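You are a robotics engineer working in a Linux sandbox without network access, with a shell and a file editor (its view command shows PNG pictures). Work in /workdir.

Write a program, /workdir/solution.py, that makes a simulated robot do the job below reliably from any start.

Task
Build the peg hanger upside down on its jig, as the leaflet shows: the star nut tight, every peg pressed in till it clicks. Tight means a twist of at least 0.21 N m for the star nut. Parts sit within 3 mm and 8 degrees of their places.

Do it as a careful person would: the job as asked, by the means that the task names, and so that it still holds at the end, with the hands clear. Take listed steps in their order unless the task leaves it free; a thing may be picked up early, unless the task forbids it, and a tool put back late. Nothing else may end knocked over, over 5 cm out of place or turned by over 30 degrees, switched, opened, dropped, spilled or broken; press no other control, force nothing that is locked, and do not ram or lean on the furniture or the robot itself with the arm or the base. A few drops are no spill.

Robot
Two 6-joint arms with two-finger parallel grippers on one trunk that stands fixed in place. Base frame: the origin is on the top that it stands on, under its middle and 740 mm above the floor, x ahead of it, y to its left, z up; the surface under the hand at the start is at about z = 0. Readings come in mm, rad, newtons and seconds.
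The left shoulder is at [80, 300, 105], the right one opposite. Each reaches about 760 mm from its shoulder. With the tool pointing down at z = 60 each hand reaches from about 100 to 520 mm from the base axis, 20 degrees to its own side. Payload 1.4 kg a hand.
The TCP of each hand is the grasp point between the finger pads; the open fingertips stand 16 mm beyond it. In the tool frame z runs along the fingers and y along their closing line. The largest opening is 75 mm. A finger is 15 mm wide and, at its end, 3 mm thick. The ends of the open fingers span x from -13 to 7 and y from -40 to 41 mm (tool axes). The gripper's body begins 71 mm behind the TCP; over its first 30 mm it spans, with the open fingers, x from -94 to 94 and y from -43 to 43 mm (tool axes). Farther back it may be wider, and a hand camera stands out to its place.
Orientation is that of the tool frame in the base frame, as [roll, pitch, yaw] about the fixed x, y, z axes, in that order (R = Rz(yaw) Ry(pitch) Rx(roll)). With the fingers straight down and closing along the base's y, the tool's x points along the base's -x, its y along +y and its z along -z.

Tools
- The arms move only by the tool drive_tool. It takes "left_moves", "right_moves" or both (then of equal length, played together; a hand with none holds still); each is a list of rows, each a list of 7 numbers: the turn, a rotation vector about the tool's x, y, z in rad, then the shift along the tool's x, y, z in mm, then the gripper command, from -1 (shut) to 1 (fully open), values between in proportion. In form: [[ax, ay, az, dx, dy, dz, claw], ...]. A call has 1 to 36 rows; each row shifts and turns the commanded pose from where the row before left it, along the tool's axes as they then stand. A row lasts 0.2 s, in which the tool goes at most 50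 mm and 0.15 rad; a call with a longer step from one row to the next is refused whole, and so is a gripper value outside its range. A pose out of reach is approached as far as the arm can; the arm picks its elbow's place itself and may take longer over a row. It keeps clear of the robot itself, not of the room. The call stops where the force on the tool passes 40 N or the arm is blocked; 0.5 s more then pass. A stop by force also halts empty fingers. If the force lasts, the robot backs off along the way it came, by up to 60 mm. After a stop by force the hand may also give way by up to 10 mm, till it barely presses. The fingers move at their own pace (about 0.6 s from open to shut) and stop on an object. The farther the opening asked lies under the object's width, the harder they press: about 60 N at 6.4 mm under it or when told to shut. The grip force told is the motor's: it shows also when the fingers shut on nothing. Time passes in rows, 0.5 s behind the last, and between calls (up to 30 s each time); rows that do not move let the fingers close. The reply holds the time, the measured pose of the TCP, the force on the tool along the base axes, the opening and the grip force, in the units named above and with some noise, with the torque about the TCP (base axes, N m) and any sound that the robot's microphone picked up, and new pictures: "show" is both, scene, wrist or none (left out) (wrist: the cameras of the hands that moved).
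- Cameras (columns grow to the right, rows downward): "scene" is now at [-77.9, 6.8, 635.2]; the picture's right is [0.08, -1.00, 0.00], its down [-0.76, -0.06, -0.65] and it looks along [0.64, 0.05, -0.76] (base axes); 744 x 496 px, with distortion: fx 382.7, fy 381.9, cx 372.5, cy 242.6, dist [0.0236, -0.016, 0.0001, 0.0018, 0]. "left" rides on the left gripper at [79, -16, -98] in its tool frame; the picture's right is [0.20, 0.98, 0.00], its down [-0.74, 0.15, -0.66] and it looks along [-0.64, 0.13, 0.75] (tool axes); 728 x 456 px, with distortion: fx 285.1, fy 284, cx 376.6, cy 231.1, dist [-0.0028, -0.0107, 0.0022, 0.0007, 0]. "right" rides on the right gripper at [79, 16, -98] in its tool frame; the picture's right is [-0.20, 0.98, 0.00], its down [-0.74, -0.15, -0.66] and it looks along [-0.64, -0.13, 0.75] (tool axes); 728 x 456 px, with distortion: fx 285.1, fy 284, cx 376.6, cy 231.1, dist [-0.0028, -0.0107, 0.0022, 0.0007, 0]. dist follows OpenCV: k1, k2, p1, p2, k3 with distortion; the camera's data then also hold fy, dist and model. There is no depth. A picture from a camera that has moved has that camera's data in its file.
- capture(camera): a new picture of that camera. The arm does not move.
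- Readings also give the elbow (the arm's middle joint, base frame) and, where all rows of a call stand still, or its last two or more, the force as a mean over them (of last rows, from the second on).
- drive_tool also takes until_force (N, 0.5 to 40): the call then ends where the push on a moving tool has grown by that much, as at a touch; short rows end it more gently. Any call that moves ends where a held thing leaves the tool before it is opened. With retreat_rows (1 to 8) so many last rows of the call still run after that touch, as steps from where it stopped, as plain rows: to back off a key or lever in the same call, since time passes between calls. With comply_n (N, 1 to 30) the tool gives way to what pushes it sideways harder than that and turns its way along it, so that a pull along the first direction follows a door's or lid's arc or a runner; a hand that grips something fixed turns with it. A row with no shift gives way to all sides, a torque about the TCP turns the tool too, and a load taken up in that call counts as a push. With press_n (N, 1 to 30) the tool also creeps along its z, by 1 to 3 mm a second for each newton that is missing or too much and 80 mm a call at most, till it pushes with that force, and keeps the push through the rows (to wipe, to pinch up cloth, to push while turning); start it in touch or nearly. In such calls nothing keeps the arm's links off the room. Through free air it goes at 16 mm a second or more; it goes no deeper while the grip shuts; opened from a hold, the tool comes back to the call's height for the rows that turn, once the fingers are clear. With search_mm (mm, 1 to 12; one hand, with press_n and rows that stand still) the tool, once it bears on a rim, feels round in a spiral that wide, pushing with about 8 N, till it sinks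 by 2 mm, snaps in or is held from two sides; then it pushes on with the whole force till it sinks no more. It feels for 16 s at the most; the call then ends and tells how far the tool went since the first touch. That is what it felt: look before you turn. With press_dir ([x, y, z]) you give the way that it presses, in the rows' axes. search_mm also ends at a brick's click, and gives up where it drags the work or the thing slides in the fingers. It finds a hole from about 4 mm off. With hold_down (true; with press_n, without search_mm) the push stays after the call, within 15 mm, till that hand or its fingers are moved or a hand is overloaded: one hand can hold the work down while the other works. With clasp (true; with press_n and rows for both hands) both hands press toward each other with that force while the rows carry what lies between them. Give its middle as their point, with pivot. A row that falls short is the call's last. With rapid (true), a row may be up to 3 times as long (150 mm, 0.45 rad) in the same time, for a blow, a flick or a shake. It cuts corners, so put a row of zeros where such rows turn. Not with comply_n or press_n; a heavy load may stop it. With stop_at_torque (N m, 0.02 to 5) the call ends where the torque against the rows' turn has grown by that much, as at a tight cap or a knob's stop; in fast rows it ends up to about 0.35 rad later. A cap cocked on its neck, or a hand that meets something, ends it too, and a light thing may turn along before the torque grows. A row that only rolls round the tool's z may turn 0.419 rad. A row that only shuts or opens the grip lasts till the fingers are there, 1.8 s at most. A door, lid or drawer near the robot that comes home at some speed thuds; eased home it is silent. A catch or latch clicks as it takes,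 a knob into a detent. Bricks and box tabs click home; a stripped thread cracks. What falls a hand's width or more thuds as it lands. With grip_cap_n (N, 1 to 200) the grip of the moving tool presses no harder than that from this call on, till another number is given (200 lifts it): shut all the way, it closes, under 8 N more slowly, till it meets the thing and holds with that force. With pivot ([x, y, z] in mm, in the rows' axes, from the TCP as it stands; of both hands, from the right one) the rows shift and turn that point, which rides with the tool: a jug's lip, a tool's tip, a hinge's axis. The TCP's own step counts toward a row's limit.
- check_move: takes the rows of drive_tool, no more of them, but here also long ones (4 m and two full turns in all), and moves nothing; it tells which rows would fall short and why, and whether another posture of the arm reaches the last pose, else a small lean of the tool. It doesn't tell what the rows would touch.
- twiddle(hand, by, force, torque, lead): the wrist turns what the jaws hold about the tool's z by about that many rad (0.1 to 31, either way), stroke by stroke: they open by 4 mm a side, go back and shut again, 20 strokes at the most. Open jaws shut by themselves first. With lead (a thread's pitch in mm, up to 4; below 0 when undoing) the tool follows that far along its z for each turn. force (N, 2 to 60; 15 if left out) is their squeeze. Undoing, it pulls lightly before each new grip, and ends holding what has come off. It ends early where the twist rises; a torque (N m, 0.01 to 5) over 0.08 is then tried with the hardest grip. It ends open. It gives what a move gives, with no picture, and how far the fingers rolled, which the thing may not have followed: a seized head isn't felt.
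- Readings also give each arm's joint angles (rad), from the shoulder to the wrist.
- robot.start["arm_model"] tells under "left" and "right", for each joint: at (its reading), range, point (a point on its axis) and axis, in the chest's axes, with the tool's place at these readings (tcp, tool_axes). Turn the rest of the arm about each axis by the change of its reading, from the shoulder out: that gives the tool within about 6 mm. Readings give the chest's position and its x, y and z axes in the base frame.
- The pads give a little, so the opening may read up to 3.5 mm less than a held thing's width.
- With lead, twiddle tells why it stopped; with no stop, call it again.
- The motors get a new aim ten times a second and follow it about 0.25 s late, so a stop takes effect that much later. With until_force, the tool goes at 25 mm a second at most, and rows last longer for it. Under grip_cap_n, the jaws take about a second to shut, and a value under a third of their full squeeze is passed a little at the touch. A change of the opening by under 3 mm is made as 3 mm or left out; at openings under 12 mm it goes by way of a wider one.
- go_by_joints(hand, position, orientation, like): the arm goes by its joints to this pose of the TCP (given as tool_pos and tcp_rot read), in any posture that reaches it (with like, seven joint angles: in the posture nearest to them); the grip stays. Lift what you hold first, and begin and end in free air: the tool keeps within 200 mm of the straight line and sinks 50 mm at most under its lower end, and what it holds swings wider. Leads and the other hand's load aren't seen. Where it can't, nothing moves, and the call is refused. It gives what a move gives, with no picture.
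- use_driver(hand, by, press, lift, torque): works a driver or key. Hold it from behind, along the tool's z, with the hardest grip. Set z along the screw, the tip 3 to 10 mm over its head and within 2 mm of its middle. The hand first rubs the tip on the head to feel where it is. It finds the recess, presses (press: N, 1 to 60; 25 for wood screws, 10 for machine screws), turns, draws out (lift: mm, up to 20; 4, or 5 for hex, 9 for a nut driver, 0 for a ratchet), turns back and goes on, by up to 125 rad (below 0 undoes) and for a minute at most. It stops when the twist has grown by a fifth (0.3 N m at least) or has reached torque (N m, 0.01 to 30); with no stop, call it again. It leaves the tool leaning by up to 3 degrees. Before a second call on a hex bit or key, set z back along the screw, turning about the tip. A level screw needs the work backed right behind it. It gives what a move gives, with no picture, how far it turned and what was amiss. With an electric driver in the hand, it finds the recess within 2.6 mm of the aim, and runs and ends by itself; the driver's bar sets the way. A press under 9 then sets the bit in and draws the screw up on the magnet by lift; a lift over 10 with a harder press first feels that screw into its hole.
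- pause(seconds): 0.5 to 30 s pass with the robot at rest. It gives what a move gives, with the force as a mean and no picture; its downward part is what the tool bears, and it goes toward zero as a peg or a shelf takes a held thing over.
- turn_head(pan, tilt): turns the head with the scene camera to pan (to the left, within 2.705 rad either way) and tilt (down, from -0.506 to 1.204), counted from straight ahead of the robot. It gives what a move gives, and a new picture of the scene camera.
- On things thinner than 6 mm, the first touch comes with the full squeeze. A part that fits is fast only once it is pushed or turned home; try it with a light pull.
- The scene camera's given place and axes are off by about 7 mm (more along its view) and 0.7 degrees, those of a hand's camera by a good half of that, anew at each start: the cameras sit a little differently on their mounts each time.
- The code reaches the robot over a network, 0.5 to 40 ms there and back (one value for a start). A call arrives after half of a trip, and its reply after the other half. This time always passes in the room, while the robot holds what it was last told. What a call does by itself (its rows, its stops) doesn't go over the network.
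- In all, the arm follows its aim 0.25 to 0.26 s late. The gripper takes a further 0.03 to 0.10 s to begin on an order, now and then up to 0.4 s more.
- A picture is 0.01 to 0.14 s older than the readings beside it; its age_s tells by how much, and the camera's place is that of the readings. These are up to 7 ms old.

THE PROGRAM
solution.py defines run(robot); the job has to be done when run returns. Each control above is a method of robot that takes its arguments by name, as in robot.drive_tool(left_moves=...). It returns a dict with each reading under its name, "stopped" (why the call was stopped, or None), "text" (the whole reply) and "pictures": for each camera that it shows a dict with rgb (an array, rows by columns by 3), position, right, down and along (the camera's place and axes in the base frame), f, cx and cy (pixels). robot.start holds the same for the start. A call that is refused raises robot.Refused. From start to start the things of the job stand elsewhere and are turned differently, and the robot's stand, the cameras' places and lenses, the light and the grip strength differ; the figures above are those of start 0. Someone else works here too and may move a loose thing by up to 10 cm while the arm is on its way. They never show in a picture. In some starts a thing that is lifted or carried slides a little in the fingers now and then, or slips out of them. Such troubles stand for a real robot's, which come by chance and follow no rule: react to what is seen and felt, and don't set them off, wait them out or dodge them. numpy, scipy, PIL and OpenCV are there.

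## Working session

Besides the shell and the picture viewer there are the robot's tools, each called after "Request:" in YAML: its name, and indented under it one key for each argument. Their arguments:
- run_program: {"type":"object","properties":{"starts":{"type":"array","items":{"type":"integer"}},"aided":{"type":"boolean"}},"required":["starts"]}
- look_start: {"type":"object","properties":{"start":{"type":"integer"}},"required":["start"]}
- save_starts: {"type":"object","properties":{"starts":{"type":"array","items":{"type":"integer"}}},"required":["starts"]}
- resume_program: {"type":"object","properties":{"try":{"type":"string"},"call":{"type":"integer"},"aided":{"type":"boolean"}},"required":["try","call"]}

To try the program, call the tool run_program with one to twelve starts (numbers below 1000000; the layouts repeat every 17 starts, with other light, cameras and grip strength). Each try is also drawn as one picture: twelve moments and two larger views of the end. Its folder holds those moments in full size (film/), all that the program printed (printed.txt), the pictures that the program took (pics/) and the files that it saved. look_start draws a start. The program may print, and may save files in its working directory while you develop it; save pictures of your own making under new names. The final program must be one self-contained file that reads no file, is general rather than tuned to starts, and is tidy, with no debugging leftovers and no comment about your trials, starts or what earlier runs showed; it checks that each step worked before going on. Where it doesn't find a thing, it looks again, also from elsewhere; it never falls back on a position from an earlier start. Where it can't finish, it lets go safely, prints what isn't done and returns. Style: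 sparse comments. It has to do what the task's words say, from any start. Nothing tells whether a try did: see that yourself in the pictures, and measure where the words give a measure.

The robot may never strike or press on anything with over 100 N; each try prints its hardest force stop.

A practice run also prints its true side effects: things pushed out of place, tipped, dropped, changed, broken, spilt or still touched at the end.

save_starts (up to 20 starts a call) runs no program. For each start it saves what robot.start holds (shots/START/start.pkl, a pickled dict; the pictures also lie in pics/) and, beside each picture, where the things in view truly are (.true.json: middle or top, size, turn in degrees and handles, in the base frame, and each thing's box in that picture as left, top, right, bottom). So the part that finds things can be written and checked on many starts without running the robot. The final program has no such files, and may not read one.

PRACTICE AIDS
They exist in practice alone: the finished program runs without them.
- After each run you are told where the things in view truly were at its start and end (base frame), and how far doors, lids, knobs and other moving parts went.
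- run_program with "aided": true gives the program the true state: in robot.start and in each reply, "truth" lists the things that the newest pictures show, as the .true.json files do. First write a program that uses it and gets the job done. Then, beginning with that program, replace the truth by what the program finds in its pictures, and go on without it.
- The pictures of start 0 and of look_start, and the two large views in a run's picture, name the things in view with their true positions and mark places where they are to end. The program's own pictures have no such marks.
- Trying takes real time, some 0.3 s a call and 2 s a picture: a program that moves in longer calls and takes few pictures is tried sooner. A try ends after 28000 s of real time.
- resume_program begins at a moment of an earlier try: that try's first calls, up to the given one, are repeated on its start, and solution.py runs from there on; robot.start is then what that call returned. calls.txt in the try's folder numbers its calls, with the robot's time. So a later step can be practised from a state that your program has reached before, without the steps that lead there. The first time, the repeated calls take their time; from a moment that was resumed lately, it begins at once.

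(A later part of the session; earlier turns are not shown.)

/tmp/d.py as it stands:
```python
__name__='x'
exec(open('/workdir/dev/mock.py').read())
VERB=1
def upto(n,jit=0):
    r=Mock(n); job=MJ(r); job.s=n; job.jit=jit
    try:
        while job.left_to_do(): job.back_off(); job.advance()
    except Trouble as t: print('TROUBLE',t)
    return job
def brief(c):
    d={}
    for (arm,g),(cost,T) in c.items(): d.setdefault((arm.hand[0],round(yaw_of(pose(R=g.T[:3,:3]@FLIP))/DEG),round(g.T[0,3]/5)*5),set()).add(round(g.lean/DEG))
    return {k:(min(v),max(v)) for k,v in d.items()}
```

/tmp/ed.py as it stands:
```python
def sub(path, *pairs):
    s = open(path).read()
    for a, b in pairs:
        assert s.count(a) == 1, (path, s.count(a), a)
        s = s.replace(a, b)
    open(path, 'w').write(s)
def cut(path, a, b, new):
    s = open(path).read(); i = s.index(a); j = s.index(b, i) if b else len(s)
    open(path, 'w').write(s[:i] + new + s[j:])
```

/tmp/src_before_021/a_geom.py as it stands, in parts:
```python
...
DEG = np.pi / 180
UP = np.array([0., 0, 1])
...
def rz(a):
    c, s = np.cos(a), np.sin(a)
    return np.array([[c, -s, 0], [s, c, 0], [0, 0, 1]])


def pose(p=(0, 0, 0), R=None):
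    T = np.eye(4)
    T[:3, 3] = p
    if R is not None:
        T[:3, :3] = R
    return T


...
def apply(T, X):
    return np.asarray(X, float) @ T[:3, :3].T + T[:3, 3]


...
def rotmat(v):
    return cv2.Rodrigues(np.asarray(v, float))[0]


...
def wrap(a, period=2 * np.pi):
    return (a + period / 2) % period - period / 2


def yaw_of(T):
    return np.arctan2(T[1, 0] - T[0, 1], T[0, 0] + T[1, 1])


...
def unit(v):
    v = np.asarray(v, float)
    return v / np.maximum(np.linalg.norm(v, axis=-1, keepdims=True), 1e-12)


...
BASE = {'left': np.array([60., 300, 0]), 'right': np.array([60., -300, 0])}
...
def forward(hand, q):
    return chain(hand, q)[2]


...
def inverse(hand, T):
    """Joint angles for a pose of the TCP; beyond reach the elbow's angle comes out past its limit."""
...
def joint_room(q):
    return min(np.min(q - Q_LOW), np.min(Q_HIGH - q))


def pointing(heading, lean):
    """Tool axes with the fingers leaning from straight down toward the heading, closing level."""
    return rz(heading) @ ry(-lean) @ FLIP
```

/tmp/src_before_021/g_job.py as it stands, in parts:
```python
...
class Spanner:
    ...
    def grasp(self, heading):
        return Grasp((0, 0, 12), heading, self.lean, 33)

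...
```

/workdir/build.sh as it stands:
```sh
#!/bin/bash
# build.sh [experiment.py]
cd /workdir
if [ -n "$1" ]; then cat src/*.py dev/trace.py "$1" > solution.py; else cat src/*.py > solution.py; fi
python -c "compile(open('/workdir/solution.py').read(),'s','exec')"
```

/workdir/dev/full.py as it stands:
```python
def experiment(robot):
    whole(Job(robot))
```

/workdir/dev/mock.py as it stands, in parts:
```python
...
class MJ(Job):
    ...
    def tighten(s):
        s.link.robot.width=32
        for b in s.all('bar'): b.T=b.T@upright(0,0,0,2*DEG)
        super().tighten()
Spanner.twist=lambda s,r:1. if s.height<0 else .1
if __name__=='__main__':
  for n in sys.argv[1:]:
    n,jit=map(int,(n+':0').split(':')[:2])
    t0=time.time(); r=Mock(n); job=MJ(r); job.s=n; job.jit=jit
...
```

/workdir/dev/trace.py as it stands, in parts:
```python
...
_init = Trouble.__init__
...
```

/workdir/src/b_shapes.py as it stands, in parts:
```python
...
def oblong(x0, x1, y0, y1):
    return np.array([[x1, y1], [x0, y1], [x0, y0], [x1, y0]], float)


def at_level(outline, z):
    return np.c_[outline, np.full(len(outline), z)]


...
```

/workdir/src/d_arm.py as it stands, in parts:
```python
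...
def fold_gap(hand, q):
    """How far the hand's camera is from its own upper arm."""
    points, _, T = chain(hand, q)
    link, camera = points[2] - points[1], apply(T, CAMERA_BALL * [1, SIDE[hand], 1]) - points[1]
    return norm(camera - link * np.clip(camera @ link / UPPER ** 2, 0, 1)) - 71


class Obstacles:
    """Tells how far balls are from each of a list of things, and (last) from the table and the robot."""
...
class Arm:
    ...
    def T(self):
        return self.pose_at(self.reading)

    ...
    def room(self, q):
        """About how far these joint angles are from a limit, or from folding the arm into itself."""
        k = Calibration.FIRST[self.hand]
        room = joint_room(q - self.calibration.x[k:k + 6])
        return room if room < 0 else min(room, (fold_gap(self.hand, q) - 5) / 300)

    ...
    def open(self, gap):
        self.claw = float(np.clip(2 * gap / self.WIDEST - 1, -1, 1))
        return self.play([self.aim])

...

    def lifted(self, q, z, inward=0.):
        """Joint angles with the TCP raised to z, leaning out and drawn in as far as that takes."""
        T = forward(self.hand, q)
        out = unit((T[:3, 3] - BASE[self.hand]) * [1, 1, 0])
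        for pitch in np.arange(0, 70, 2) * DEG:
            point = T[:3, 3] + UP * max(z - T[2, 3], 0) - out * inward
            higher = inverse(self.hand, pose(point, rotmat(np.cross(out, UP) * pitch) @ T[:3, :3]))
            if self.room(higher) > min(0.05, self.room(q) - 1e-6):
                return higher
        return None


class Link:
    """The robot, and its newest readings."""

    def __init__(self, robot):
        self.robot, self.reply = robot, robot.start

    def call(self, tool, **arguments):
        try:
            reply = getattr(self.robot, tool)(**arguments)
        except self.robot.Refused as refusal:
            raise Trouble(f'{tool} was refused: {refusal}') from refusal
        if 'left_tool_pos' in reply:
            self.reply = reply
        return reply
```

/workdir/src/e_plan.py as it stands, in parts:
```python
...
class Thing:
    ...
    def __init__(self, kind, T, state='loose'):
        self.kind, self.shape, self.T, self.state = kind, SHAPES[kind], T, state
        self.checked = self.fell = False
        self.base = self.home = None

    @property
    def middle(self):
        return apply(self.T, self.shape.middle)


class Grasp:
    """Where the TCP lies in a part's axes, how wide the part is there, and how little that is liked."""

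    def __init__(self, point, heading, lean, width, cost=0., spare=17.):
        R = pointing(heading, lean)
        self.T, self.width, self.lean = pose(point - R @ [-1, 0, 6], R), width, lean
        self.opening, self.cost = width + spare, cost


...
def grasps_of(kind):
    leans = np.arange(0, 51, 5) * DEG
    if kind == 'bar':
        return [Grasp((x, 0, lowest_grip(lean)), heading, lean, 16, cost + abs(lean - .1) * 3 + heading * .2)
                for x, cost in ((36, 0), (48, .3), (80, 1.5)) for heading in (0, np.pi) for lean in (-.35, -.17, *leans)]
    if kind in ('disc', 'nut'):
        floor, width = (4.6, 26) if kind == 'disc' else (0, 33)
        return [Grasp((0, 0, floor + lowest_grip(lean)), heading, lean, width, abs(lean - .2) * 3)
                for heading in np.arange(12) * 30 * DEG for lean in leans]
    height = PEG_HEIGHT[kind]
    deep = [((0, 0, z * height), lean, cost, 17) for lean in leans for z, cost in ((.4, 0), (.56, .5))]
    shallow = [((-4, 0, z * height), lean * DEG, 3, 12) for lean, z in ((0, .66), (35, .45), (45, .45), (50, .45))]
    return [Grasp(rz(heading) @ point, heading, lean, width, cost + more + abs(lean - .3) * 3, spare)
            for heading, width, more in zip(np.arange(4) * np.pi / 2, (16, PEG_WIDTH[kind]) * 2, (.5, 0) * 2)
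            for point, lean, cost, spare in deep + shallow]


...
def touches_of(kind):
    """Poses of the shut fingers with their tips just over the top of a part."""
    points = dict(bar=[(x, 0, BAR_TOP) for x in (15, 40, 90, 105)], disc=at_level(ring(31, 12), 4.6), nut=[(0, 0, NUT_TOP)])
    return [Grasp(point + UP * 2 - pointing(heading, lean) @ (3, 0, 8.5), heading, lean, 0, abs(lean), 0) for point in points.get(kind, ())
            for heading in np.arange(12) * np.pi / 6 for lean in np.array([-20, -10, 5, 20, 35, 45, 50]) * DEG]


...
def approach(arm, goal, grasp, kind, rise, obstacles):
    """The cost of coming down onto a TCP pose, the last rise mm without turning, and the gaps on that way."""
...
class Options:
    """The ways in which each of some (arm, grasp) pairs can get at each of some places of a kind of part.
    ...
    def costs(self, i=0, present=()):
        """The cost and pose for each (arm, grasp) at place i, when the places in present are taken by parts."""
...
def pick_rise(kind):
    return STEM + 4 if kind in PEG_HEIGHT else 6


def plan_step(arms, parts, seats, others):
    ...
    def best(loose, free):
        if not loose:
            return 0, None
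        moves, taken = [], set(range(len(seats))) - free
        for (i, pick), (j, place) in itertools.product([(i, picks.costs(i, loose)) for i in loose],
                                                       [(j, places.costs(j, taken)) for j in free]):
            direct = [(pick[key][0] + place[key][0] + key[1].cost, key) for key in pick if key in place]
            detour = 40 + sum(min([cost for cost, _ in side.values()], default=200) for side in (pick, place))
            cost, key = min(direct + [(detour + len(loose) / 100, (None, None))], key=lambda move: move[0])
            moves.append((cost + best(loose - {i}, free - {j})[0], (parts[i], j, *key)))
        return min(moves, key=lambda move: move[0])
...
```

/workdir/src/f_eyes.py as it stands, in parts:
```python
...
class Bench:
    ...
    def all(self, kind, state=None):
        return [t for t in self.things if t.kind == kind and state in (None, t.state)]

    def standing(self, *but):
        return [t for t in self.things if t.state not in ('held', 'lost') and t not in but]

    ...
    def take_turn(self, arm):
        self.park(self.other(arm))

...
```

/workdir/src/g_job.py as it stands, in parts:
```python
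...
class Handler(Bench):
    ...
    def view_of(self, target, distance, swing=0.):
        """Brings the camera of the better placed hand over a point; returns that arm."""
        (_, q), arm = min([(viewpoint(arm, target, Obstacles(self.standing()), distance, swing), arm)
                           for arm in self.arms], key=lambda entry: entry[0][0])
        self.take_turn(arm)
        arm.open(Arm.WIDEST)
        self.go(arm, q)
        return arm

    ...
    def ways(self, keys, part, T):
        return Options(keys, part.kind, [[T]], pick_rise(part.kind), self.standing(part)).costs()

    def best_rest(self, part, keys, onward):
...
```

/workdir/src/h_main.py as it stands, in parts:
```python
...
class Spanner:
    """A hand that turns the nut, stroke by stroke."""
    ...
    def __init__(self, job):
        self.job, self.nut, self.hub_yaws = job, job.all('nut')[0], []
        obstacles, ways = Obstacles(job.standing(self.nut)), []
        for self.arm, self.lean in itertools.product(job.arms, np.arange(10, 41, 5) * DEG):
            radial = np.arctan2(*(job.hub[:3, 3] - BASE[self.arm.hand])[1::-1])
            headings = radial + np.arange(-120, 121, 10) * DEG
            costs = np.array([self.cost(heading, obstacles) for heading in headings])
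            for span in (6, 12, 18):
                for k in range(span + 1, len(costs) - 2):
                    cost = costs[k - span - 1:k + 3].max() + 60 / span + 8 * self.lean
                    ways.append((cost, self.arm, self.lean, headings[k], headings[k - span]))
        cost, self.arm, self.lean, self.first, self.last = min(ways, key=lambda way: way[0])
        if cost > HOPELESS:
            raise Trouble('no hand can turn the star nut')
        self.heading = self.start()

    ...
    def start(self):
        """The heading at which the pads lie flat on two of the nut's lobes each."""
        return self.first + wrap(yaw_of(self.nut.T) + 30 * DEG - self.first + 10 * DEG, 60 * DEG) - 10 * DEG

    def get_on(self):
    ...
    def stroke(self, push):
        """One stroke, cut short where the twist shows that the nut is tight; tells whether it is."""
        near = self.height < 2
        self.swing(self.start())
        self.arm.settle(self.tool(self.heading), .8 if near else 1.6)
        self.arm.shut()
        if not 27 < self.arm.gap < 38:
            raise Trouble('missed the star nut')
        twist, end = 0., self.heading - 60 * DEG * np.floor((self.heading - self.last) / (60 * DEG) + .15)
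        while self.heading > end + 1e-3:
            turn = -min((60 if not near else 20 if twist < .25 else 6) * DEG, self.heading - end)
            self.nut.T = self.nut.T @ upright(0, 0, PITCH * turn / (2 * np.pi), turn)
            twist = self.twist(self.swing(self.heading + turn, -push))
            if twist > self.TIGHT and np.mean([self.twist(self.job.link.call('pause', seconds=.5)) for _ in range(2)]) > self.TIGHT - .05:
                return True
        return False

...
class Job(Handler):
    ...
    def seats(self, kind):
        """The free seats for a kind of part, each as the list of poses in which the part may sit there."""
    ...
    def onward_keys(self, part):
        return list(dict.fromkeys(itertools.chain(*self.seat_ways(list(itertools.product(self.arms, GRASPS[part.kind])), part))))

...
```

```bash
cd /workdir && cat > /tmp/e1.py <<'EOF'
exec(open('/tmp/ed.py').read())
sub('src/e_plan.py',('''cost=0., spare=17.):
        R = pointing(heading, lean)
''','''cost=0., spare=17., roll=0.):
        R = pointing(heading, lean) @ rz(roll)
'''))
cut('src/e_plan.py',"    return [Grasp(point + UP * 2","COUNT =",'''    postures = [(lean, 0) for lean in (-20, -10, 5, 20, 35, 45)] + list(itertools.product((25, 55), (90, -90)))
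    tips, touches = at_level(oblong(-6, 6, -3, 3), 7.5), []
    for point, heading, (lean, roll) in itertools.product(points.get(kind, ()), np.arange(12) * np.pi / 6, np.radians(postures)):
        corners = tips @ (pointing(heading, lean) @ rz(roll)).T
        lowest = corners[np.argsort(corners[:, 2])[:2]].mean(0)
        touches.append(Grasp(point + UP * 2 - lowest, heading, lean, 0, abs(lean) + abs(roll), 0, roll))
    return touches


''')
sub('src/h_main.py',('''                for k in range(span + 1, len(costs) - 2):
                    cost = costs[k - span - 1:k + 3].max() + 60 / span + 8 * self.lean
''','''                for k in range(span + 1, len(costs) - 1):
                    cost = costs[k - span - 1:k + 2].max() + 60 / span + 8 * self.lean
'''),
('''        return self.first + wrap(yaw_of(self.nut.T) + 30 * DEG - self.first + 10 * DEG, 60 * DEG) - 10 * DEG
''','''        return self.first + 10 * DEG - (self.first - yaw_of(self.nut.T) - 20 * DEG) % (60 * DEG)
'''),
('''        twist, end = 0., self.heading - 60 * DEG * np.floor((self.heading - self.last) / (60 * DEG) + .15)
        while self.heading > end + 1e-3:
            turn = -min((60 if not near else 20 if twist < .25 else 6) * DEG, self.heading - end)
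''','''        twist = 0.
        while self.heading > self.last + 1e-3:
            turn = -min((60 if not near else 20 if twist < .25 else 6) * DEG, self.heading - self.last)
'''))
sub('dev/mock.py',("        super().tighten()\n","        super().tighten()\n_i=Spanner.__init__\ndef _init(s,job): _i(s,job); job.log.append(f'[{s.arm.hand[0].upper()}{s.lean/DEG:.0f} {(s.first-s.last)/DEG:.0f}]')\nSpanner.__init__=_init\n"))
EOF
python /tmp/e1.py
export OMP_NUM_THREADS=1 OPENBLAS_NUM_THREADS=1; (timeout 560 python dev/mock.py 4 5 8 9 10 11 12 13 14 0:1 1:2 2:3 4:4 5:5 6:6 > /tmp/m1.txt 2>&1 &  timeout 560 python dev/mock.py 16 16:2 16:3 16:4 3 3:3 15:3 7:7 8:8 9:9 10:10 11:11 12:12 13:13 14:14 > /tmp/m2.txt 2>&1; wait); grep -hv "is built" /tmp/m1.txt /tmp/m2.txt | uniq -c | cut -c1-250
```

```text
      1 4 0 bL5 bL5 bL10 bL15 dL15 nR20 [L15 120] yL35 yL25 yR15 yR35 rL30 rR15 rL30 rR0 PUT[ 268. -240.   15.]t0 rR25 gR25 calls 548 rows 2318 looks 111 cpu 25
      1 5 0 bL40 bR15 bL10 bL25 dL25 nR15 [R15 120] yR20 yR20 yR10 yR20 rR15 rR5 rR30 rR20 gR20 calls 517 rows 2151 looks 104 cpu 20
      1 8 0 bL20 bL10 bL5 bL5 dL20 nR30 [L15 120] yR20 yR25 yR15 yR30 rR25 rR15 rR20 rR0 PUT[ 194. -225.   15.]t0 rL25 gR25 calls 548 rows 2262 looks 112 cpu 23
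      1 9 0 bL10 bL10 bL5 bL5 dL15 nL20 [L10 120] yL20 yL15 yL15 yR30 rL15 rL20 rL20 rR45 gL20 calls 522 rows 2135 looks 105 cpu 20
      1 10 0 bL5 bL5 bL10 bL15 dL15 nR20 [L15 120] yR20 yR25 yR15 yR35 rL25 rR20 rR10 rR25 gR25 calls 519 rows 2147 looks 104 cpu 20
      1 11 0 bL5 bL30 bL10 bL-10 PUT[259. 379.   0.]t0 bL5 dL15 nR20 [L15 120] yR20 yL35 yR25 yR15 rR20 rR25 rR15 rL50 PUT[ 220. -208.   15.]t0 rL25 gR25 calls 570 rows 2430 looks 117 cpu 25
      1 12 0 bL40 bR15 bL15 bL25 dL25 nR15 [R15 120] yR15 yR20 yR20 yR20 rR10 rR30 rR20 rR20 gR20 calls 520 rows 2094 looks 105 cpu 20
      1 13 0 bL10 bL10 bL5 bL15 dL15 nR20 [L15 120] yR20 yR25 yR35 yR15 rL40 rR15 rR20 rR25 gR25 calls 522 rows 2164 looks 105 cpu 19
      1 14 0 bL0 bL10 bL15 bL15 dL15 nR30 [L15 120] yL15 yR20 yL20 yR35 rL10 rR20 rL20 rR15 gR25 calls 524 rows 2174 looks 104 cpu 21
      1 0 1 bL5 bL10 bL15 bL10 dL20 nR25 [L20 120] yL25 yL30 yR20 yR15 rR20 rR15 rR25 rL35 gR25 calls 520 rows 2132 looks 104 cpu 20
      1 1 2 bL5 bL10 bL10 bL15 dL20 nR20 [L20 120] yR25 yL30 yR15 yR20 rL20 rR15 rR20 rR25 gR25 calls 524 rows 2173 looks 105 cpu 19
      1 2 3 bL15 bL5 bL5 bL10 dL20 nR35 [L20 120] yL20 yL15 yL20 yR30 rL20 rL20 rR30 rR45 gL25 calls 526 rows 2170 looks 106 cpu 21
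      1 4 4 bL10 bL5 bL10 bL15 dL15 nR20 [L15 120] yR20 yL20 yR35 yR15 rL25 rR15 rL30 rR0 PUT[ 271. -233.   15.]t0 rR25 gR25 calls 550 rows 2333 looks 111 cpu 25
      1 5 5 bL15 bL45 bR15 bL25 dL25 nR15 [R20 120] yR20 yR20 yR10 yR20 rR5 rR25 rR15 rR20 gR20 calls 517 rows 2126 looks 104 cpu 22
      1 6 6 bL5 bL5 bL10 bL15 dL15 nR25 [L15 120] yR20 yR25 yR35 yR15 rL25 rR15 rR20 rR25 gR25 calls 522 rows 2144 looks 105 cpu 20
      1 16 0 bL15 bL45 bL-20 DRAGTrue[-39. -22.] bL45 PUT[112. -45.   0.]t0 bL5 DRAGTrue[-39.  22.] dL45 nL20 [L20 120] yL20 yL15 yR50 yL20 rL15 rL20 rL30 rL25 gL20 calls 564 rows 2388 looks 117 cpu 30
      1 16 2 bL-20 bL15 bL45 DRAGTrue[-39. -22.] bL45 PUT[112. -45.   0.]t0 bL5 DRAGTrue[-39.  22.] dL45 nL20 [L20 120] yL20 yL15 yR50 yL20 rL15 rL20 rL30 rL25 gL25 calls 563 rows 2387 looks 117 cpu 30
      1 16 3 bL20 bL45 bL-20 DRAGTrue[-39. -22.] bL40 PUT[215. 274.   0.]t0 bL-10 DRAGTrue[-40.  69.] dL45 nL25 [L30 120] yL20 yL25 yR50 yL20 rL20 rL30 rL15 rL25 gL25 calls 561 rows 2248 looks 117 cpu 26
      1 16 4 bL-20 bL15 bL40 bL45 PUT[112. -45.   0.]t0 bL5 dL50 nL20 [L20 120] yL20 yL15 yR50 yL20 rL20 rL25 rL15 rL15 gL20 calls 540 rows 2259 looks 111 cpu 22
      1 3 0 bR30 bR10 bR10 DRAGTrue[ 0. 45.] bR5 dR15 nR15 [R10 120] yR20 yR15 yR15 yR15 rR15 rR20 rR20 rR15 gR20 calls 530 rows 2109 looks 108 cpu 22
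      1 3 3 bR10 bR10 bR25 DRAGTrue[ 0. 45.] bR-10 dR15 nR15 [R10 120] yR20 yR15 yR15 yR20 rR15 rR20 rR20 rR15 gR20 calls 530 rows 2097 looks 108 cpu 22
      1 15 3 bL15 bL45 bL15 bL30 PUT[156. 151.   0.]t0 bL5 dL45 nR25 [L25 120] yL20 yL20 yR50 yR20 rR20 rR20 rL25 rL15 gL25 calls 540 rows 2244 looks 110 cpu 23
      1 7 7 bL40 bR15 bL15 bL25 dL25 nR15 [R15 120] yR20 yR15 yR20 yR20 rR10 rR30 rR20 rR20 gR20 calls 522 rows 2089 looks 106 cpu 20
     17 Trying again: no hand can get at the red peg
      1 Not done: red peg, green peg
      1 8 8 bL10 bL20 bL0 bL10 dL20 nR30 [L20 120] yL45 yR30 yR20 yR15 rR20 rR35 rR15 DRAGFalse[0. 0.] DRAGFalse[0. 0.] DRAGFalse[0. 0.] DRAGFalse[0. 0.] DRAGFalse[0. 0.] DRAGFalse[0. 0.] DRAGFalse[0. 0.] DRAGFalse[0. 0.] DRAGFalse[0. 0.] DRAGFalse[0
      1 9 9 bL10 bL5 bL10 bL5 dL15 nL20 [L10 120] yL15 yL20 yL15 yR25 rL15 rL20 rL15 rR25 gL20 calls 524 rows 2172 looks 105 cpu 22
      1 10 10 bL5 bL5 bL10 bL15 dL15 nR20 [L15 120] yR15 yR20 yR20 yR30 rL30 rR5 rR20 rR25 gR25 calls 519 rows 2152 looks 104 cpu 22
      1 11 11 bL30 bL5 bL5 bL-30 PUT[259. 379.   0.]t0 bL5 dL15 nR20 [L10 120] yR20 yL30 yR25 yR15 rL20 rR10 rR20 rR25 gR25 calls 544 rows 2320 looks 111 cpu 25
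      1 12 12 bR15 bL35 bL15 bL25 dL20 nR20 [R25 120] yR15 yR20 yR25 yR20 rR10 rR30 rR20 rR20 gR25 calls 520 rows 2098 looks 105 cpu 20
      1 13 13 bL10 bL5 bL10 bL15 dL15 nR20 [L15 120] yR15 yR20 yR20 yR30 rL45 rR25 rR15 rR20 gR25 calls 522 rows 2177 looks 105 cpu 20
      1 14 14 bL15 bL10 bL10 bL10 dL20 nR30 [L20 120] yR20 yL15 yR15 yR35 rL10 rR20 rL20 rR15 gR25 calls 524 rows 2181 looks 104 cpu 20
```

```bash
cd /workdir && export OMP_NUM_THREADS=1; python - <<'EOF'
exec(open('/tmp/d.py').read())
VERB=0
job=upto(8,8); p=job.all('red','loose')[0]; print(p.T[:3,3],yaw_of(p.T)/DEG, [s[0][:3,3] for s in job.seats('red')])
for arm in job.arms:
  for k in range(4):
    for lean in (-30,-20,-10,0,10,20,35,50):
        g=Grasp((0,0,22),k*np.pi/2,lean*DEG,11); q=inverse(arm.hand,p.T@g.T)
        if joint_room(q)>0: print(arm.hand,k,lean,q,round(arm.room(q),2),round(fold_gap(arm.hand,q)), (lambda w: w and (round(w[0],1),w[1].min().round(),w[1].argmin()))(approach(arm,p.T@g.T,g,'red',14,Obstacles(job.standing(p)))))
print(brief({k:(0,0) for k in job.onward_keys(p)}))
EOF
```

```text
TROUBLE no hand can get at the red peg
[ 152.78 -337.99   15.  ] -104.36110670856499 [array([418.77, 138.64, 110.6 ])]
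left 0 50 [-1.35  1.01 -0.72 -1.11 -0.35 -0.31] 0.36 260 (np.float64(2.7), np.float64(-8.0), np.int64(18))
right 0 -30 [-1.19 -0.12  0.93 -0.37  0.3  -0.56] 0.12 40 (np.float64(1.2), np.float64(13.0), np.int64(17))
right 0 -20 [-1.1  -0.31  0.96 -0.38  0.23 -0.69] 0.15 49 (np.float64(1.0), np.float64(12.0), np.int64(18))
right 0 -10 [-0.96 -0.49  0.99 -0.39  0.13 -0.85] 0.18 59 (np.float64(0.7), np.float64(3.0), np.int64(18))
right 0 0 [-0.77 -0.63  1.01 -0.38 -0.   -1.05] 0.21 67 (np.float64(0.5), np.float64(-6.0), np.int64(18))
right 0 10 [-0.51 -0.71  1.02 -0.35 -0.17 -1.31] 0.22 70 (np.float64(0.9), np.float64(-11.0), np.int64(18))
right 0 20 [-0.2  -0.7   1.02 -0.3  -0.35 -1.62] 0.23 74 (np.float64(1.8), np.float64(-13.0), np.int64(18))
right 1 -30 [-0.31  0.11  0.71 -0.3  -0.03  0.05] -0.08 -19 None
right 1 -20 [-0.32 -0.08  0.79 -0.36 -0.02  0.07] -0.12 -30 None
right 1 -10 [-0.33 -0.28  0.87 -0.42 -0.01  0.08] -0.16 -43 None
right 1 0 [-0.35 -0.49  0.95 -0.46 -0.    0.1 ] -0.21 -57 None
right 1 10 [-0.37 -0.71  1.02 -0.49  0.02  0.12] -0.24 -68 None
right 1 20 [-0.42 -0.95  1.09 -0.49  0.06  0.16] -0.19 -53 None
right 1 35 [-0.62 -1.32  1.18 -0.43  0.21  0.31] -0.12 -31 None
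right 2 -30 [ 0.58 -0.23  1.01 -0.37 -0.34  0.67] 0.04 16 None
right 2 -20 [ 0.46 -0.42  1.02 -0.37 -0.26  0.83] 0.09 31 (np.float64(1.5), np.float64(-4.0), np.int64(18))
right 2 -10 [ 0.28 -0.58  1.03 -0.36 -0.15  1.03] 0.14 47 (np.float64(0.9), np.float64(-10.0), np.int64(18))
right 2 0 [ 0.04 -0.69  1.03 -0.34 -0.    1.28] 0.19 61 (np.float64(0.8), np.float64(-13.0), np.int64(18))
right 2 10 [-0.26 -0.71  1.02 -0.31  0.17  1.58] 0.21 67 (np.float64(1.5), np.float64(-12.0), np.int64(18))
right 2 20 [-0.57 -0.64  1.   -0.25  0.33  1.9 ] 0.14 73 None
{('l', 0, -5): (25, 35), ('l', 90, 0): (15, 50), ('l', 180, 5): (25, 35), ('l', -90, 0): (15, 50)}
```

```bash
cd /workdir && cat > /tmp/e1.py <<'EOF'
exec(open('/tmp/ed.py').read())
sub('src/e_plan.py',("    leans = np.arange(0, 51, 5) * DEG\n","    leans = np.r_[-30, -20, -10, 0:51:5] * DEG\n"),
("for lean in (-.35, -.17, *leans)]","for lean in leans[1:]]"))
EOF
python /tmp/e1.py
export OMP_NUM_THREADS=1 OPENBLAS_NUM_THREADS=1; (timeout 560 python dev/mock.py 4 8 11 4:4 4:1 4:2 0 13:1 14:1 > /tmp/m1.txt 2>&1 &  timeout 560 python dev/mock.py 8:8 8:1 8:2 11:1 11:2 15 16 10:1 6:1 > /tmp/m2.txt 2>&1; wait); grep -hv "is built" /tmp/m1.txt /tmp/m2.txt | uniq -c | cut -c1-250; ./build.sh dev/full.py
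```

```text
      1 4 0 bL5 bL5 bL10 bL15 dL15 nR20 [L15 120] yL35 yL25 yR15 yR35 rL30 rR15 rL30 rR0 PUT[ 268. -240.   15.]t0 rR25 gR25 calls 548 rows 2318 looks 111 cpu 27
      1 8 0 bL20 bL10 bL5 bL5 dL20 nR30 [L15 120] yR20 yR25 yR15 yR30 rR25 rR15 rR20 rR-10 PUT[ 194. -225.   15.]t0 rL25 gR25 calls 548 rows 2262 looks 112 cpu 26
      1 11 0 bL30 bL5 bL10 bL-10 PUT[259. 379.   0.]t0 bL5 dL15 nR20 [L15 120] yR20 yL35 yR25 yR15 rR20 rR25 rR15 rL50 PUT[ 220. -208.   15.]t0 rL25 gR25 calls 570 rows 2430 looks 117 cpu 27
      1 4 4 bL10 bL5 bL10 bL15 dL15 nR20 [L15 120] yR20 yL20 yR35 yR15 rL25 rR15 rL30 rR0 PUT[ 271. -233.   15.]t0 rR25 gR25 calls 550 rows 2333 looks 111 cpu 27
      1 4 1 bL10 bL5 bL10 bL15 dL15 nR25 [L20 120] yR20 yL20 yR35 yR15 rL25 rR15 rL30 rR0 PUT[ 271. -234.   15.]t0 rR25 gR25 calls 549 rows 2330 looks 111 cpu 27
      1 4 2 bL10 bL10 bL5 bL15 dL20 nR20 [L20 120] yL45 yL25 yR15 yR30 rL30 rR15 rL30 rR0 PUT[ 184. -325.   15.]t0 rR25 gR25 calls 548 rows 2345 looks 111 cpu 29
      1 0 0 bL5 bL15 bL10 bL10 dL15 nR25 [L15 120] yL25 yR20 yL30 yR15 rR25 rL35 rR15 rR20 gR25 calls 522 rows 2186 looks 104 cpu 22
      1 13 1 bL10 bL5 bL10 bL15 dL15 nR25 [L20 120] yR20 yR25 yR35 yR15 rL40 rR15 rR20 rR25 gR25 calls 522 rows 2170 looks 105 cpu 21
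      1 14 1 bL15 bL10 bL10 bL15 dL15 nR30 [L20 120] yL20 yL15 yR20 yR35 rL10 rL20 rR20 rR15 gR30 calls 520 rows 2078 looks 104 cpu 23
     17 Trying again: out of reach
      1 Not done: red peg, green peg
      1 8 8 bL10 bL20 bL0 bL10 dL20 nR30 [L20 120] yL45 yR30 yR20 yR15 rR20 rR35 rR15 rR-10 rR-10 rR-10 rR-10 rR-10 rR-10 rR-10 rR-10 rR-10 rR-10 rR-10 rR-10 rR-10 rR-10 rR-10 rR-10 rR-10 calls 495 rows 2049 looks 96 cpu 44
      1 8 1 bL20 bL10 bL5 bL5 dL20 nR30 [L20 120] yR20 yR25 yR35 yR15 rR25 rR15 rR20 rR0 PUT[ 197. -219.   15.]t0 rL25 gR25 calls 548 rows 2258 looks 112 cpu 27
      1 8 2 bL20 bL10 bL5 bL10 dL20 nR30 [L20 120] yR15 yR20 yR20 yR30 rR25 rR15 rR20 rR-10 PUT[ 194. -230.   15.]t0 rL25 gR25 calls 548 rows 2268 looks 112 cpu 25
      1 11 1 bL30 bL5 bL10 bL-10 PUT[259. 379.   0.]t0 bL5 dL20 nR20 [L20 120] yL35 yR20 yR25 yR15 rL25 rR20 rR10 rR25 gR25 calls 542 rows 2276 looks 111 cpu 25
      1 11 2 bL30 bL5 bL10 bL-10 PUT[259. 379.   0.]t0 bL5 dL20 nR20 [L20 120] yR20 yR20 yR15 yR30 rR20 rR25 rR15 rL50 PUT[ 220. -213.   15.]t0 rL25 gR25 calls 568 rows 2393 looks 117 cpu 27
      1 15 0 bL15 bL40 bL15 DRAGTrue[39. 22.] bL-10 dL45 nR25 [L15 120] yL20 yR50 yL15 yR20 rL25 rL15 rL15 rR15 gL25 calls 536 rows 2311 looks 107 cpu 31
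      1 16 0 bL-20 bL15 bL45 DRAGTrue[-39. -22.] bL45 PUT[112. -45.   0.]t0 bL5 DRAGTrue[-39.  22.] dL45 nL20 [L20 120] yL15 yL20 yL20 yR50 rL20 rL30 rL15 rL25 gL20 calls 564 rows 2391 looks 117 cpu 33
      1 10 1 bL5 bL5 bL10 bL15 dL20 nR25 [L20 120] yR20 yR15 yL35 yR25 rL25 rR15 rR20 rR25 gR25 calls 521 rows 2183 looks 104 cpu 21
      1 6 1 bL5 bL10 bL15 bL-15 PUT[241. 323.   0.]t0 bL5 dL15 nR25 [L20 120] yR20 yR25 yR35 yR15 rL25 rR15 rR20 rR25 gR30 calls 542 rows 2238 looks 111 cpu 24
```

```bash
cd /workdir && cat > /tmp/e1.py <<'EOF'
exec(open('/tmp/ed.py').read())
sub('src/e_plan.py',("""        self.base = self.home = None
""","""        self.base = self.home = None
        self.tries = []
"""),
("""        return apply(self.T, self.shape.middle)
""","""        return apply(self.T, self.shape.middle)

    def dislike(self, arm, grasp):
        \"\"\"A cost that grows with each earlier try to take the thing in much the same way.\"\"\"
        return 4 * sum(hand == arm.hand and np.sum(R * grasp.T[:3, :3]) > 2.9 for hand, R in self.tries)
"""),
("place[key][0] + key[1].cost, key) for key in pick if key in place]","place[key][0] + key[1].cost + parts[i].dislike(*key), key)\n                      for key in pick if key in place]"))
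sub('src/g_job.py',("""        self.take_turn(arm)
        arm.open(grasp.opening)
""","""        part.tries.append((arm.hand, grasp.T[:3, :3]))
        self.take_turn(arm)
        arm.open(grasp.opening)
"""),
("""        return Options(keys, part.kind, [[T]], pick_rise(part.kind), self.standing(part)).costs()
""","""        ways = Options(keys, part.kind, [[T]], pick_rise(part.kind), self.standing(part)).costs()
        return {key: (cost + part.dislike(*key), T) for key, (cost, T) in ways.items()}
"""))
cut('src/d_arm.py','    def lifted(','class Link','''    def lifted(self, q, z, inward=0.):
        """Joint angles with the TCP raised to z and drawn in; it leans and moves outward as far as that takes."""
        T, least = forward(self.hand, q), min(0.05, self.room(q) - 1e-6)
        out, rise = unit((T[:3, 3] - BASE[self.hand]) * [1, 1, 0]), max(z - T[2, 3], 0)
        for slope, pitch in itertools.product((0, .3, .6), np.arange(0, 70, 2) * DEG):
            point = T[:3, 3] + UP * rise + out * (slope * rise - inward)
            higher = inverse(self.hand, pose(point, rotmat(np.cross(out, UP) * pitch) @ T[:3, :3]))
            if self.room(higher) > least:
                return higher
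        return None


''')
EOF
python /tmp/e1.py
export OMP_NUM_THREADS=1 OPENBLAS_NUM_THREADS=1; (timeout 560 python dev/mock.py 4 8 3  > /tmp/m1.txt 2>&1 &  timeout 560 python dev/mock.py 8:8 15 16 > /tmp/m2.txt 2>&1; wait); grep -hv "is built" /tmp/m1.txt /tmp/m2.txt | uniq -c | cut -c1-250; ./build.sh dev/full.py
```

```text
      1 4 0 bL5 bL5 bL10 bL15 dL15 nR20 [L15 120] yL35 yL25 yR15 yR35 rL30 rR15 rL30 rR0 PUT[ 268. -240.   15.]t0 rR25 gR25 calls 548 rows 2314 looks 111 cpu 27
      1 8 0 bL20 bL10 bL5 bL5 dL20 nR30 [L15 120] yR20 yR25 yR15 yR30 rR25 rR15 rR20 rR-10 PUT[ 194. -225.   15.]t0 rL25 gR25 calls 548 rows 2262 looks 112 cpu 25
      1 3 0 bR30 bR10 bR10 DRAGTrue[ 0. 45.] bR5 dR15 nR15 [R10 120] yR20 yR15 yR15 yR15 rR15 rR20 rR20 rR15 gR20 calls 530 rows 2109 looks 108 cpu 23
      1 8 8 bL10 bL20 bL0 bL10 dL20 nR30 [L20 120] yL45 yR30 yR20 yR15 rR20 rR35 rR15 rR-10 PUT[ 178. -238.   15.]t0 rL25 gR25 calls 552 rows 2391 looks 112 cpu 23
      1 15 0 bL15 bL40 bL15 DRAGTrue[39. 22.] bL-10 dL45 nR25 [L15 120] yL20 yR50 yL15 yR20 rL25 rL15 rL15 rR15 gL25 calls 536 rows 2311 looks 107 cpu 31
      1 16 0 bL-20 bL15 bL45 DRAGTrue[-39. -22.] bL45 PUT[112. -45.   0.]t0 bL5 DRAGTrue[-39.  22.] dL45 nL20 [L20 120] yL15 yL20 yL20 yR50 rL20 rL15 rL30 rL25 gL20 calls 564 rows 2385 looks 117 cpu 31
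```

Request:
run_program:
  starts: [1,3]

```text
start 1: the program ran to its end; ended at 1212 s after 1159 calls; force stops 0; side effects: none; picture: runs/022_start1/film.png
truly, at the start (base frame, mm): hanger arm middle [280.0, 257.0, 9.0], turned -30.0 degrees; hanger arm middle [345.0, 337.0, 9.0], turned 10.0 degrees; hanger arm middle [333.0, 390.0, 9.0], turned 175.0 degrees; hanger arm middle [392.0, 463.0, 9.0], turned -14.0 degrees; lock disc middle [567.0, 253.0, 9.0], turned -100.0 degrees; large yellow peg middle [229.0, -221.0, 43.0], turned -102.0 degrees; small red peg middle [240.0, -170.0, 34.0], turned -102.0 degrees; large yellow peg middle [290.0, -181.0, 43.0], turned -102.0 degrees; small red peg middle [218.0, -272.0, 34.0], turned -102.0 degrees; large yellow peg middle [341.0, -192.0, 43.0], turned -102.0 degrees; small red peg middle [280.0, -232.0, 34.0], turned -102.0 degrees; large yellow peg middle [320.0, -293.0, 43.0], turned -102.0 degrees; small red peg middle [331.0, -243.0, 34.0], turned -102.0 degrees; star nut middle [413.0, -256.0, 17.0], turned -87.0 degrees; green peg middle [269.0, -283.0, 39.0], turned -102.0 degrees; peg stand middle [280.0, -232.0, 8.0], turned -102.0 degrees
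truly, at the end (base frame, mm): hanger arm middle [256.0, -12.0, 102.0], turned -135.0 degrees; hanger arm middle [382.0, -13.0, 102.0], turned -45.0 degrees; hanger arm middle [258.0, 115.0, 102.0], turned 134.0 degrees; hanger arm middle [383.0, 113.0, 102.0], turned 44.0 degrees; lock disc middle [319.0, 50.0, 116.0], turned -135.0 degrees; large yellow peg middle [382.0, -14.0, 139.0], turned -48.0 degrees; small red peg middle [427.0, 155.0, 131.0], turned -136.0 degrees; large yellow peg middle [256.0, -13.0, 139.0], turned -136.0 degrees; small red peg middle [213.0, -55.0, 131.0], turned -134.0 degrees; large yellow peg middle [384.0, 113.0, 139.0], turned -135.0 degrees; small red peg middle [424.0, -56.0, 131.0], turned -45.0 degrees; large yellow peg middle [257.0, 116.0, 139.0], turned -47.0 degrees; small red peg middle [215.0, 159.0, 130.0], turned -45.0 degrees; star nut middle [320.0, 51.0, 141.0], turned -69.0 degrees; green peg middle [320.0, 51.0, 182.0], turned -137.0 degrees; peg stand middle [280.0, -231.0, 8.0], turned -102.0 degrees
Trying again: the hanger arm is not where it was
Trying again: the green peg is not where it was
Trying again: the green peg is not where it was
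Trying again: the green peg does not find its socket
Trying again: the green peg does not find its socket
The peg hanger is built.

start 3: the program ran to its end; ended at 3043 s after 3547 calls; force stops 0; side effects: hanger green is still touched; picture: runs/022_start3/film.png
truly, at the start (base frame, mm): hanger arm middle [319.0, -109.0, 9.0], turned 2.0 degrees; hanger arm middle [334.0, 24.0, 9.0], turned -1.0 degrees; hanger arm middle [334.0, 79.0, 9.0], turned 178.0 degrees; hanger arm middle [308.0, 180.0, 9.0], turned 0.0 degrees; lock disc middle [460.0, -62.0, 9.0], turned -110.0 degrees; large yellow peg middle [253.0, -540.0, 43.0], turned -80.0 degrees; small red peg middle [243.0, -489.0, 34.0], turned -80.0 degrees; large yellow peg middle [295.0, -479.0, 43.0], turned -80.0 degrees; small red peg middle [262.0, -591.0, 34.0], turned -80.0 degrees; large yellow peg middle [346.0, -470.0, 43.0], turned -80.0 degrees; small red peg middle [304.0, -530.0, 34.0], turned -80.0 degrees; large yellow peg middle [364.0, -572.0, 43.0], turned -80.0 degrees; small red peg middle [355.0, -521.0, 34.0], turned -80.0 degrees; star nut middle [491.0, -453.0, 17.0], turned -107.0 degrees; green peg middle [313.0, -582.0, 39.0], turned -80.0 degrees; peg stand middle [304.0, -530.0, 8.0], turned -80.0 degrees
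truly, at the end (base frame, mm): hanger arm middle [260.0, -186.0, 102.0], turned 133.0 degrees; hanger arm middle [384.0, -313.0, 102.0], turned -45.0 degrees; hanger arm middle [259.0, -314.0, 102.0], turned -133.0 degrees; hanger arm middle [384.0, -189.0, 102.0], turned 44.0 degrees; lock disc middle [321.0, -251.0, 116.0], turned -113.0 degrees; large yellow peg middle [259.0, -186.0, 139.0], turned -49.0 degrees; small red peg middle [217.0, -359.0, 131.0], turned -134.0 degrees; large yellow peg middle [385.0, -314.0, 139.0], turned -45.0 degrees; small red peg middle [428.0, -146.0, 131.0], turned 48.0 degrees; large yellow peg middle [258.0, -315.0, 139.0], turned -136.0 degrees; small red peg middle [428.0, -356.0, 131.0], turned -44.0 degrees; large yellow peg middle [385.0, -188.0, 139.0], turned 49.0 degrees; small red peg middle [218.0, -141.0, 131.0], turned -47.0 degrees; star nut middle [321.0, -250.0, 141.0], turned -135.0 degrees; green peg middle [277.0, -414.0, 246.0], turned -117.0 degrees; hanger hub middle [321.0, -250.0, 72.0], turned -45.0 degrees
Trying again: the green peg does not find its socket
Trying again: the green peg does not find its socket
Trying again: the green peg does not find its socket
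Trying again: the green peg does not go into the stand
Trying again: the green peg does not go into the stand
Trying again: the green peg does not go into the stand
Trying again: the green peg does not go into the stand
Trying again: the green peg does not go into the stand
Trying again: the green peg does not go into the stand
Trying again: the green peg does not go into the stand
Trying again: the green peg does not go into the stand
Trying again: the green peg does not go into the stand
Trying again: the green peg does not go into the stand
Trying again: the green peg does not go into the stand
Trying again: the green peg does not go into the stand
Trying again: the green peg does not go into the stand
While clearing up: the green peg does not go into the stand
Not done: green peg
```

```bash
cd /workdir; egrep -v "track miss|look#|settle|hold moved|^\[[0-9]+\] +\. " runs/022_start1/trace.txt | cut -c1-330
```

```text
[3] survey hub[320, 53, 0]46 jig[320, 53, 0]46 leaflet[554, -62, 0]-2 stand[286, -233, 0]78 yellow[326, -295, 15]78 yellow[235, -223, 15]78 yellow[348, -193, 15]78 yellow[297, -183, 15]78 red[224, -273, 15]78 red[337, -244, 15]78 red[246, -172, 15]78 red[286, -233, 15]78 green[275, -284, 15]78 bar[223, 290, 0]-29 bar[391, 388, 0
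[10] calibrated right [ 0.2  0.5  0.3  0.9 -0.3  1.6] [ 2.3  1.8 -2.0  0.3 -0.1 -0.4] hub [316.8  51.8] 44.8
[18] calibrated left [-1.9 -0.3  0.7 -2.5  2.1 -1.9] [ 2.7 -0.4 -1.6  0.4 -0.1  0.0] hub [324.7  47.5] 43.9
[21] PICK left bar[238, 286, 0]-31 lean 5 w 16 at [46.5  0.0 18.0] heading 0 real 24
[52]    feel_in left 1.3
[55]    seated bar [-0.4 -0.8  1.1  0.3 -0.0  0.1]
[55] PICK left bar[409, 378, 0]174 lean 10 w 16 at [38.0 -0.0 18.5] heading 180 real 49
[60] TROUBLE the hanger arm is not where it was
[60] SEEK bar[408, 381, 0]174 
[65] seek ends None bar[467, 395, 0]174
[65] PICK left bar[467, 395, 0]174 lean 30 w 16 at [39.9 -0.0 18.9] heading 180 real 59
[92]    feel_in left 0.7
[95]    seated bar [-1.4  0.3  0.7 -0.1  0.0 -0.2]
[95] PICK left bar[348, 475, 0]-16 lean 10 w 16 at [34.0  0.0 18.5] heading 0 real 80
[126]    feel_in left 0.9
[129]    seated bar [ 0.7  0.9  1.0 -0.3  0.1  0.0]
[129] PICK left bar[297, 325, -1]9 lean 15 w 16 at [33.5  0.0 18.8] heading 0 real 101
[160]    feel_in left 0.8
[163]    seated bar [ 0.7 -0.1  0.7 -0.1  0.0 -0.1]
[163] PICK left disc[581, 242, -1]-3 lean 20 w 26 at [-3.0  0.0 23.5] heading 0 real 128
[198]    feel_in left 0.9
[201]    seated disc [ 1.1  0.1  0.9 -0.2 -0.5  0.1]
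[201] PICK right nut[412, -261, 1]32 lean 20 w 33 at [-2.6  1.5 18.9] heading -30 real 161
[230]    feel_in left 8.5
[233]    seated nut [ 0.7  0.2  8.8  0.1 -0.4  1.2]
[233] SPANNER left 20 17 -103 h 8.1
[368]    ASSEMBLY screwed False 0.8 hu[-0.2 -0.1  0.5]-3.1 ba[-26.5   1.9  94.3]-0.0 ba[ 1.8 26.1 94.2]-1.0 ba[26.2 -1.4 94.4]-0.9 ba[ -1.8 -26.3  94.4]-0.7 di[ -0.7  -0.2 107.8]10.5 nu[ -0.6  -0.6 125.9]2.8
[370] STRAIGHTEN bar[306, 30, 94]-136 
[383] straighten ends None bar[305, 28, 94]-140
[383] STRAIGHTEN bar[308, 66, 94]132 
[399] straighten ends None bar[308, 65, 94]130
[399] STRAIGHTEN bar[344, 62, 94]42 
[413] straighten ends None bar[345, 62, 94]40
[413] STRAIGHTEN bar[341, 25, 94]-47 
[430] straighten ends None bar[341, 25, 94]-50
[467]    ASSEMBLY screwed True 0.4 hu[ 0.0 -0.3  0.1]-3.5 ba[-27.4   1.9  94.1]-2.8 ba[ 1.9 26.7 94.0]-2.9 ba[26.4 -1.3 94.2]-3.4 ba[ -1.9 -26.3  94.2]-3.5 di[ -0.8   0.0 107.8]10.6 nu[ -0.2  -0.4 125.5]-1.8
[475]    ASSEMBLY squared hu[-0.3 -0.8  0.3]-0.9 ba[-27.6   0.0  94.4]0.5 ba[ 0.1 26.7 94.1]0.1 ba[25.8 -0.4 94.4]-0.6 ba[ -1.3 -26.5  94.4]-0.3 di[ -1.2  -0.8 107.9]14.4 nu[ -0.2  -1.7 125.6]5.9
[478] PICK right yellow[316, -300, 16]74 lean 20 w 13.1 at [ 0.0  3.0 31.4] heading -90 real 563
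[532]     drive_tool None ['heard: snap']
[534]    PRESS True height 0.4
[536] PICK right yellow[226, -225, 16]75 lean 20 w 13.1 at [ 0.0  3.0 31.4] heading -90 real 632
[588]     drive_tool None ['heard: snap']
[590]    PRESS True height 1.2
[592] PICK right yellow[339, -196, 17]83 lean 35 w 16 at [-4.3  0.0 30.4] heading 0 real 702
[640]     drive_tool None ['heard: snap']
[642]    PRESS True height 0.5
[644] PICK right yellow[290, -186, 17]76 lean 15 w 16 at [-2.5  0.0 31.6] heading 0 real 781
[685]     drive_tool None ['heard: snap']
[687]    PRESS True height 0.9
[689] PICK left red[239, -174, 16]77 lean 20 w 11.0 at [ 0.0  3.0 24.8] heading -90 real 846
[735]     drive_tool None ['heard: snap']
[737]    PRESS True height 0.4
[739] PICK right red[213, -273, 17]74 lean 15 w 16 at [-2.5  0.0 25.1] heading 0 real 919
[779]     drive_tool None ['heard: snap']
[781]    PRESS True height 1.2
[783] PICK right red[325, -247, 17]71 lean 25 w 11.0 at [ 0.0  3.4 24.5] heading -90 real 973
[827]     drive_tool None ['heard: snap']
[829]    PRESS True height 2.2
[831] PICK right red[276, -234, 18]76 lean 20 w 11.0 at [ 0.0  3.0 24.8] heading -90 real 1045
[919]     drive_tool None ['heard: snap']
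[921]    PRESS True height 1.5
[923] PICK right green[263, -283, 19]74 lean 25 w 16 at [-3.4  0.0 27.9] heading 0 real 1181
[926] TROUBLE the green peg is not where it was
[926] SEEK green[263, -283, 19]74 
[928] follow_stand True stand[286, -247, 0]73
[928] seek ends None green[269, -294, 19]71
[934] PICK left green[265, -286, 19]79 lean 45 w 16 at [ 4.9 -0.0 26.4] heading 180 real 1191
[938] TROUBLE the green peg is not where it was
[938] SEEK green[265, -286, 19]79 
[940] follow_stand True stand[290, -243, 0]67
[940] seek ends None green[269, -292, 19]70
[946] PICK right green[265, -286, 19]79 lean 45 w 16 at [-4.9  0.0 26.4] heading 0 real 1204
[1043] TROUBLE the green peg does not find its socket
[1122] TROUBLE the green peg does not find its socket
[1154]     drive_tool None ['heard: snap']
[1156]    PRESS True height 0.3
[1159]    ASSEMBLY end hu[-0.3 -0.1  0.2]-1.4 ye-0.6 ye-0.2 ye-1.5 ye-0.7 re-0.5 re-0.6 re-1.4 re-0.2 gr-1.7 ba[-28.2   0.4  93.4]-0.6 ba[-0.3 26.8 94.3]-0.5 ba[25.8 -0.8 94.2]-1.5 ba[ -1.7 -26.4  94.1]-0.2 di[ -0.9   0.4 107.5]15.0 nu[ -0.2   0.1 125.5]7.1
[1159] real 1557
```

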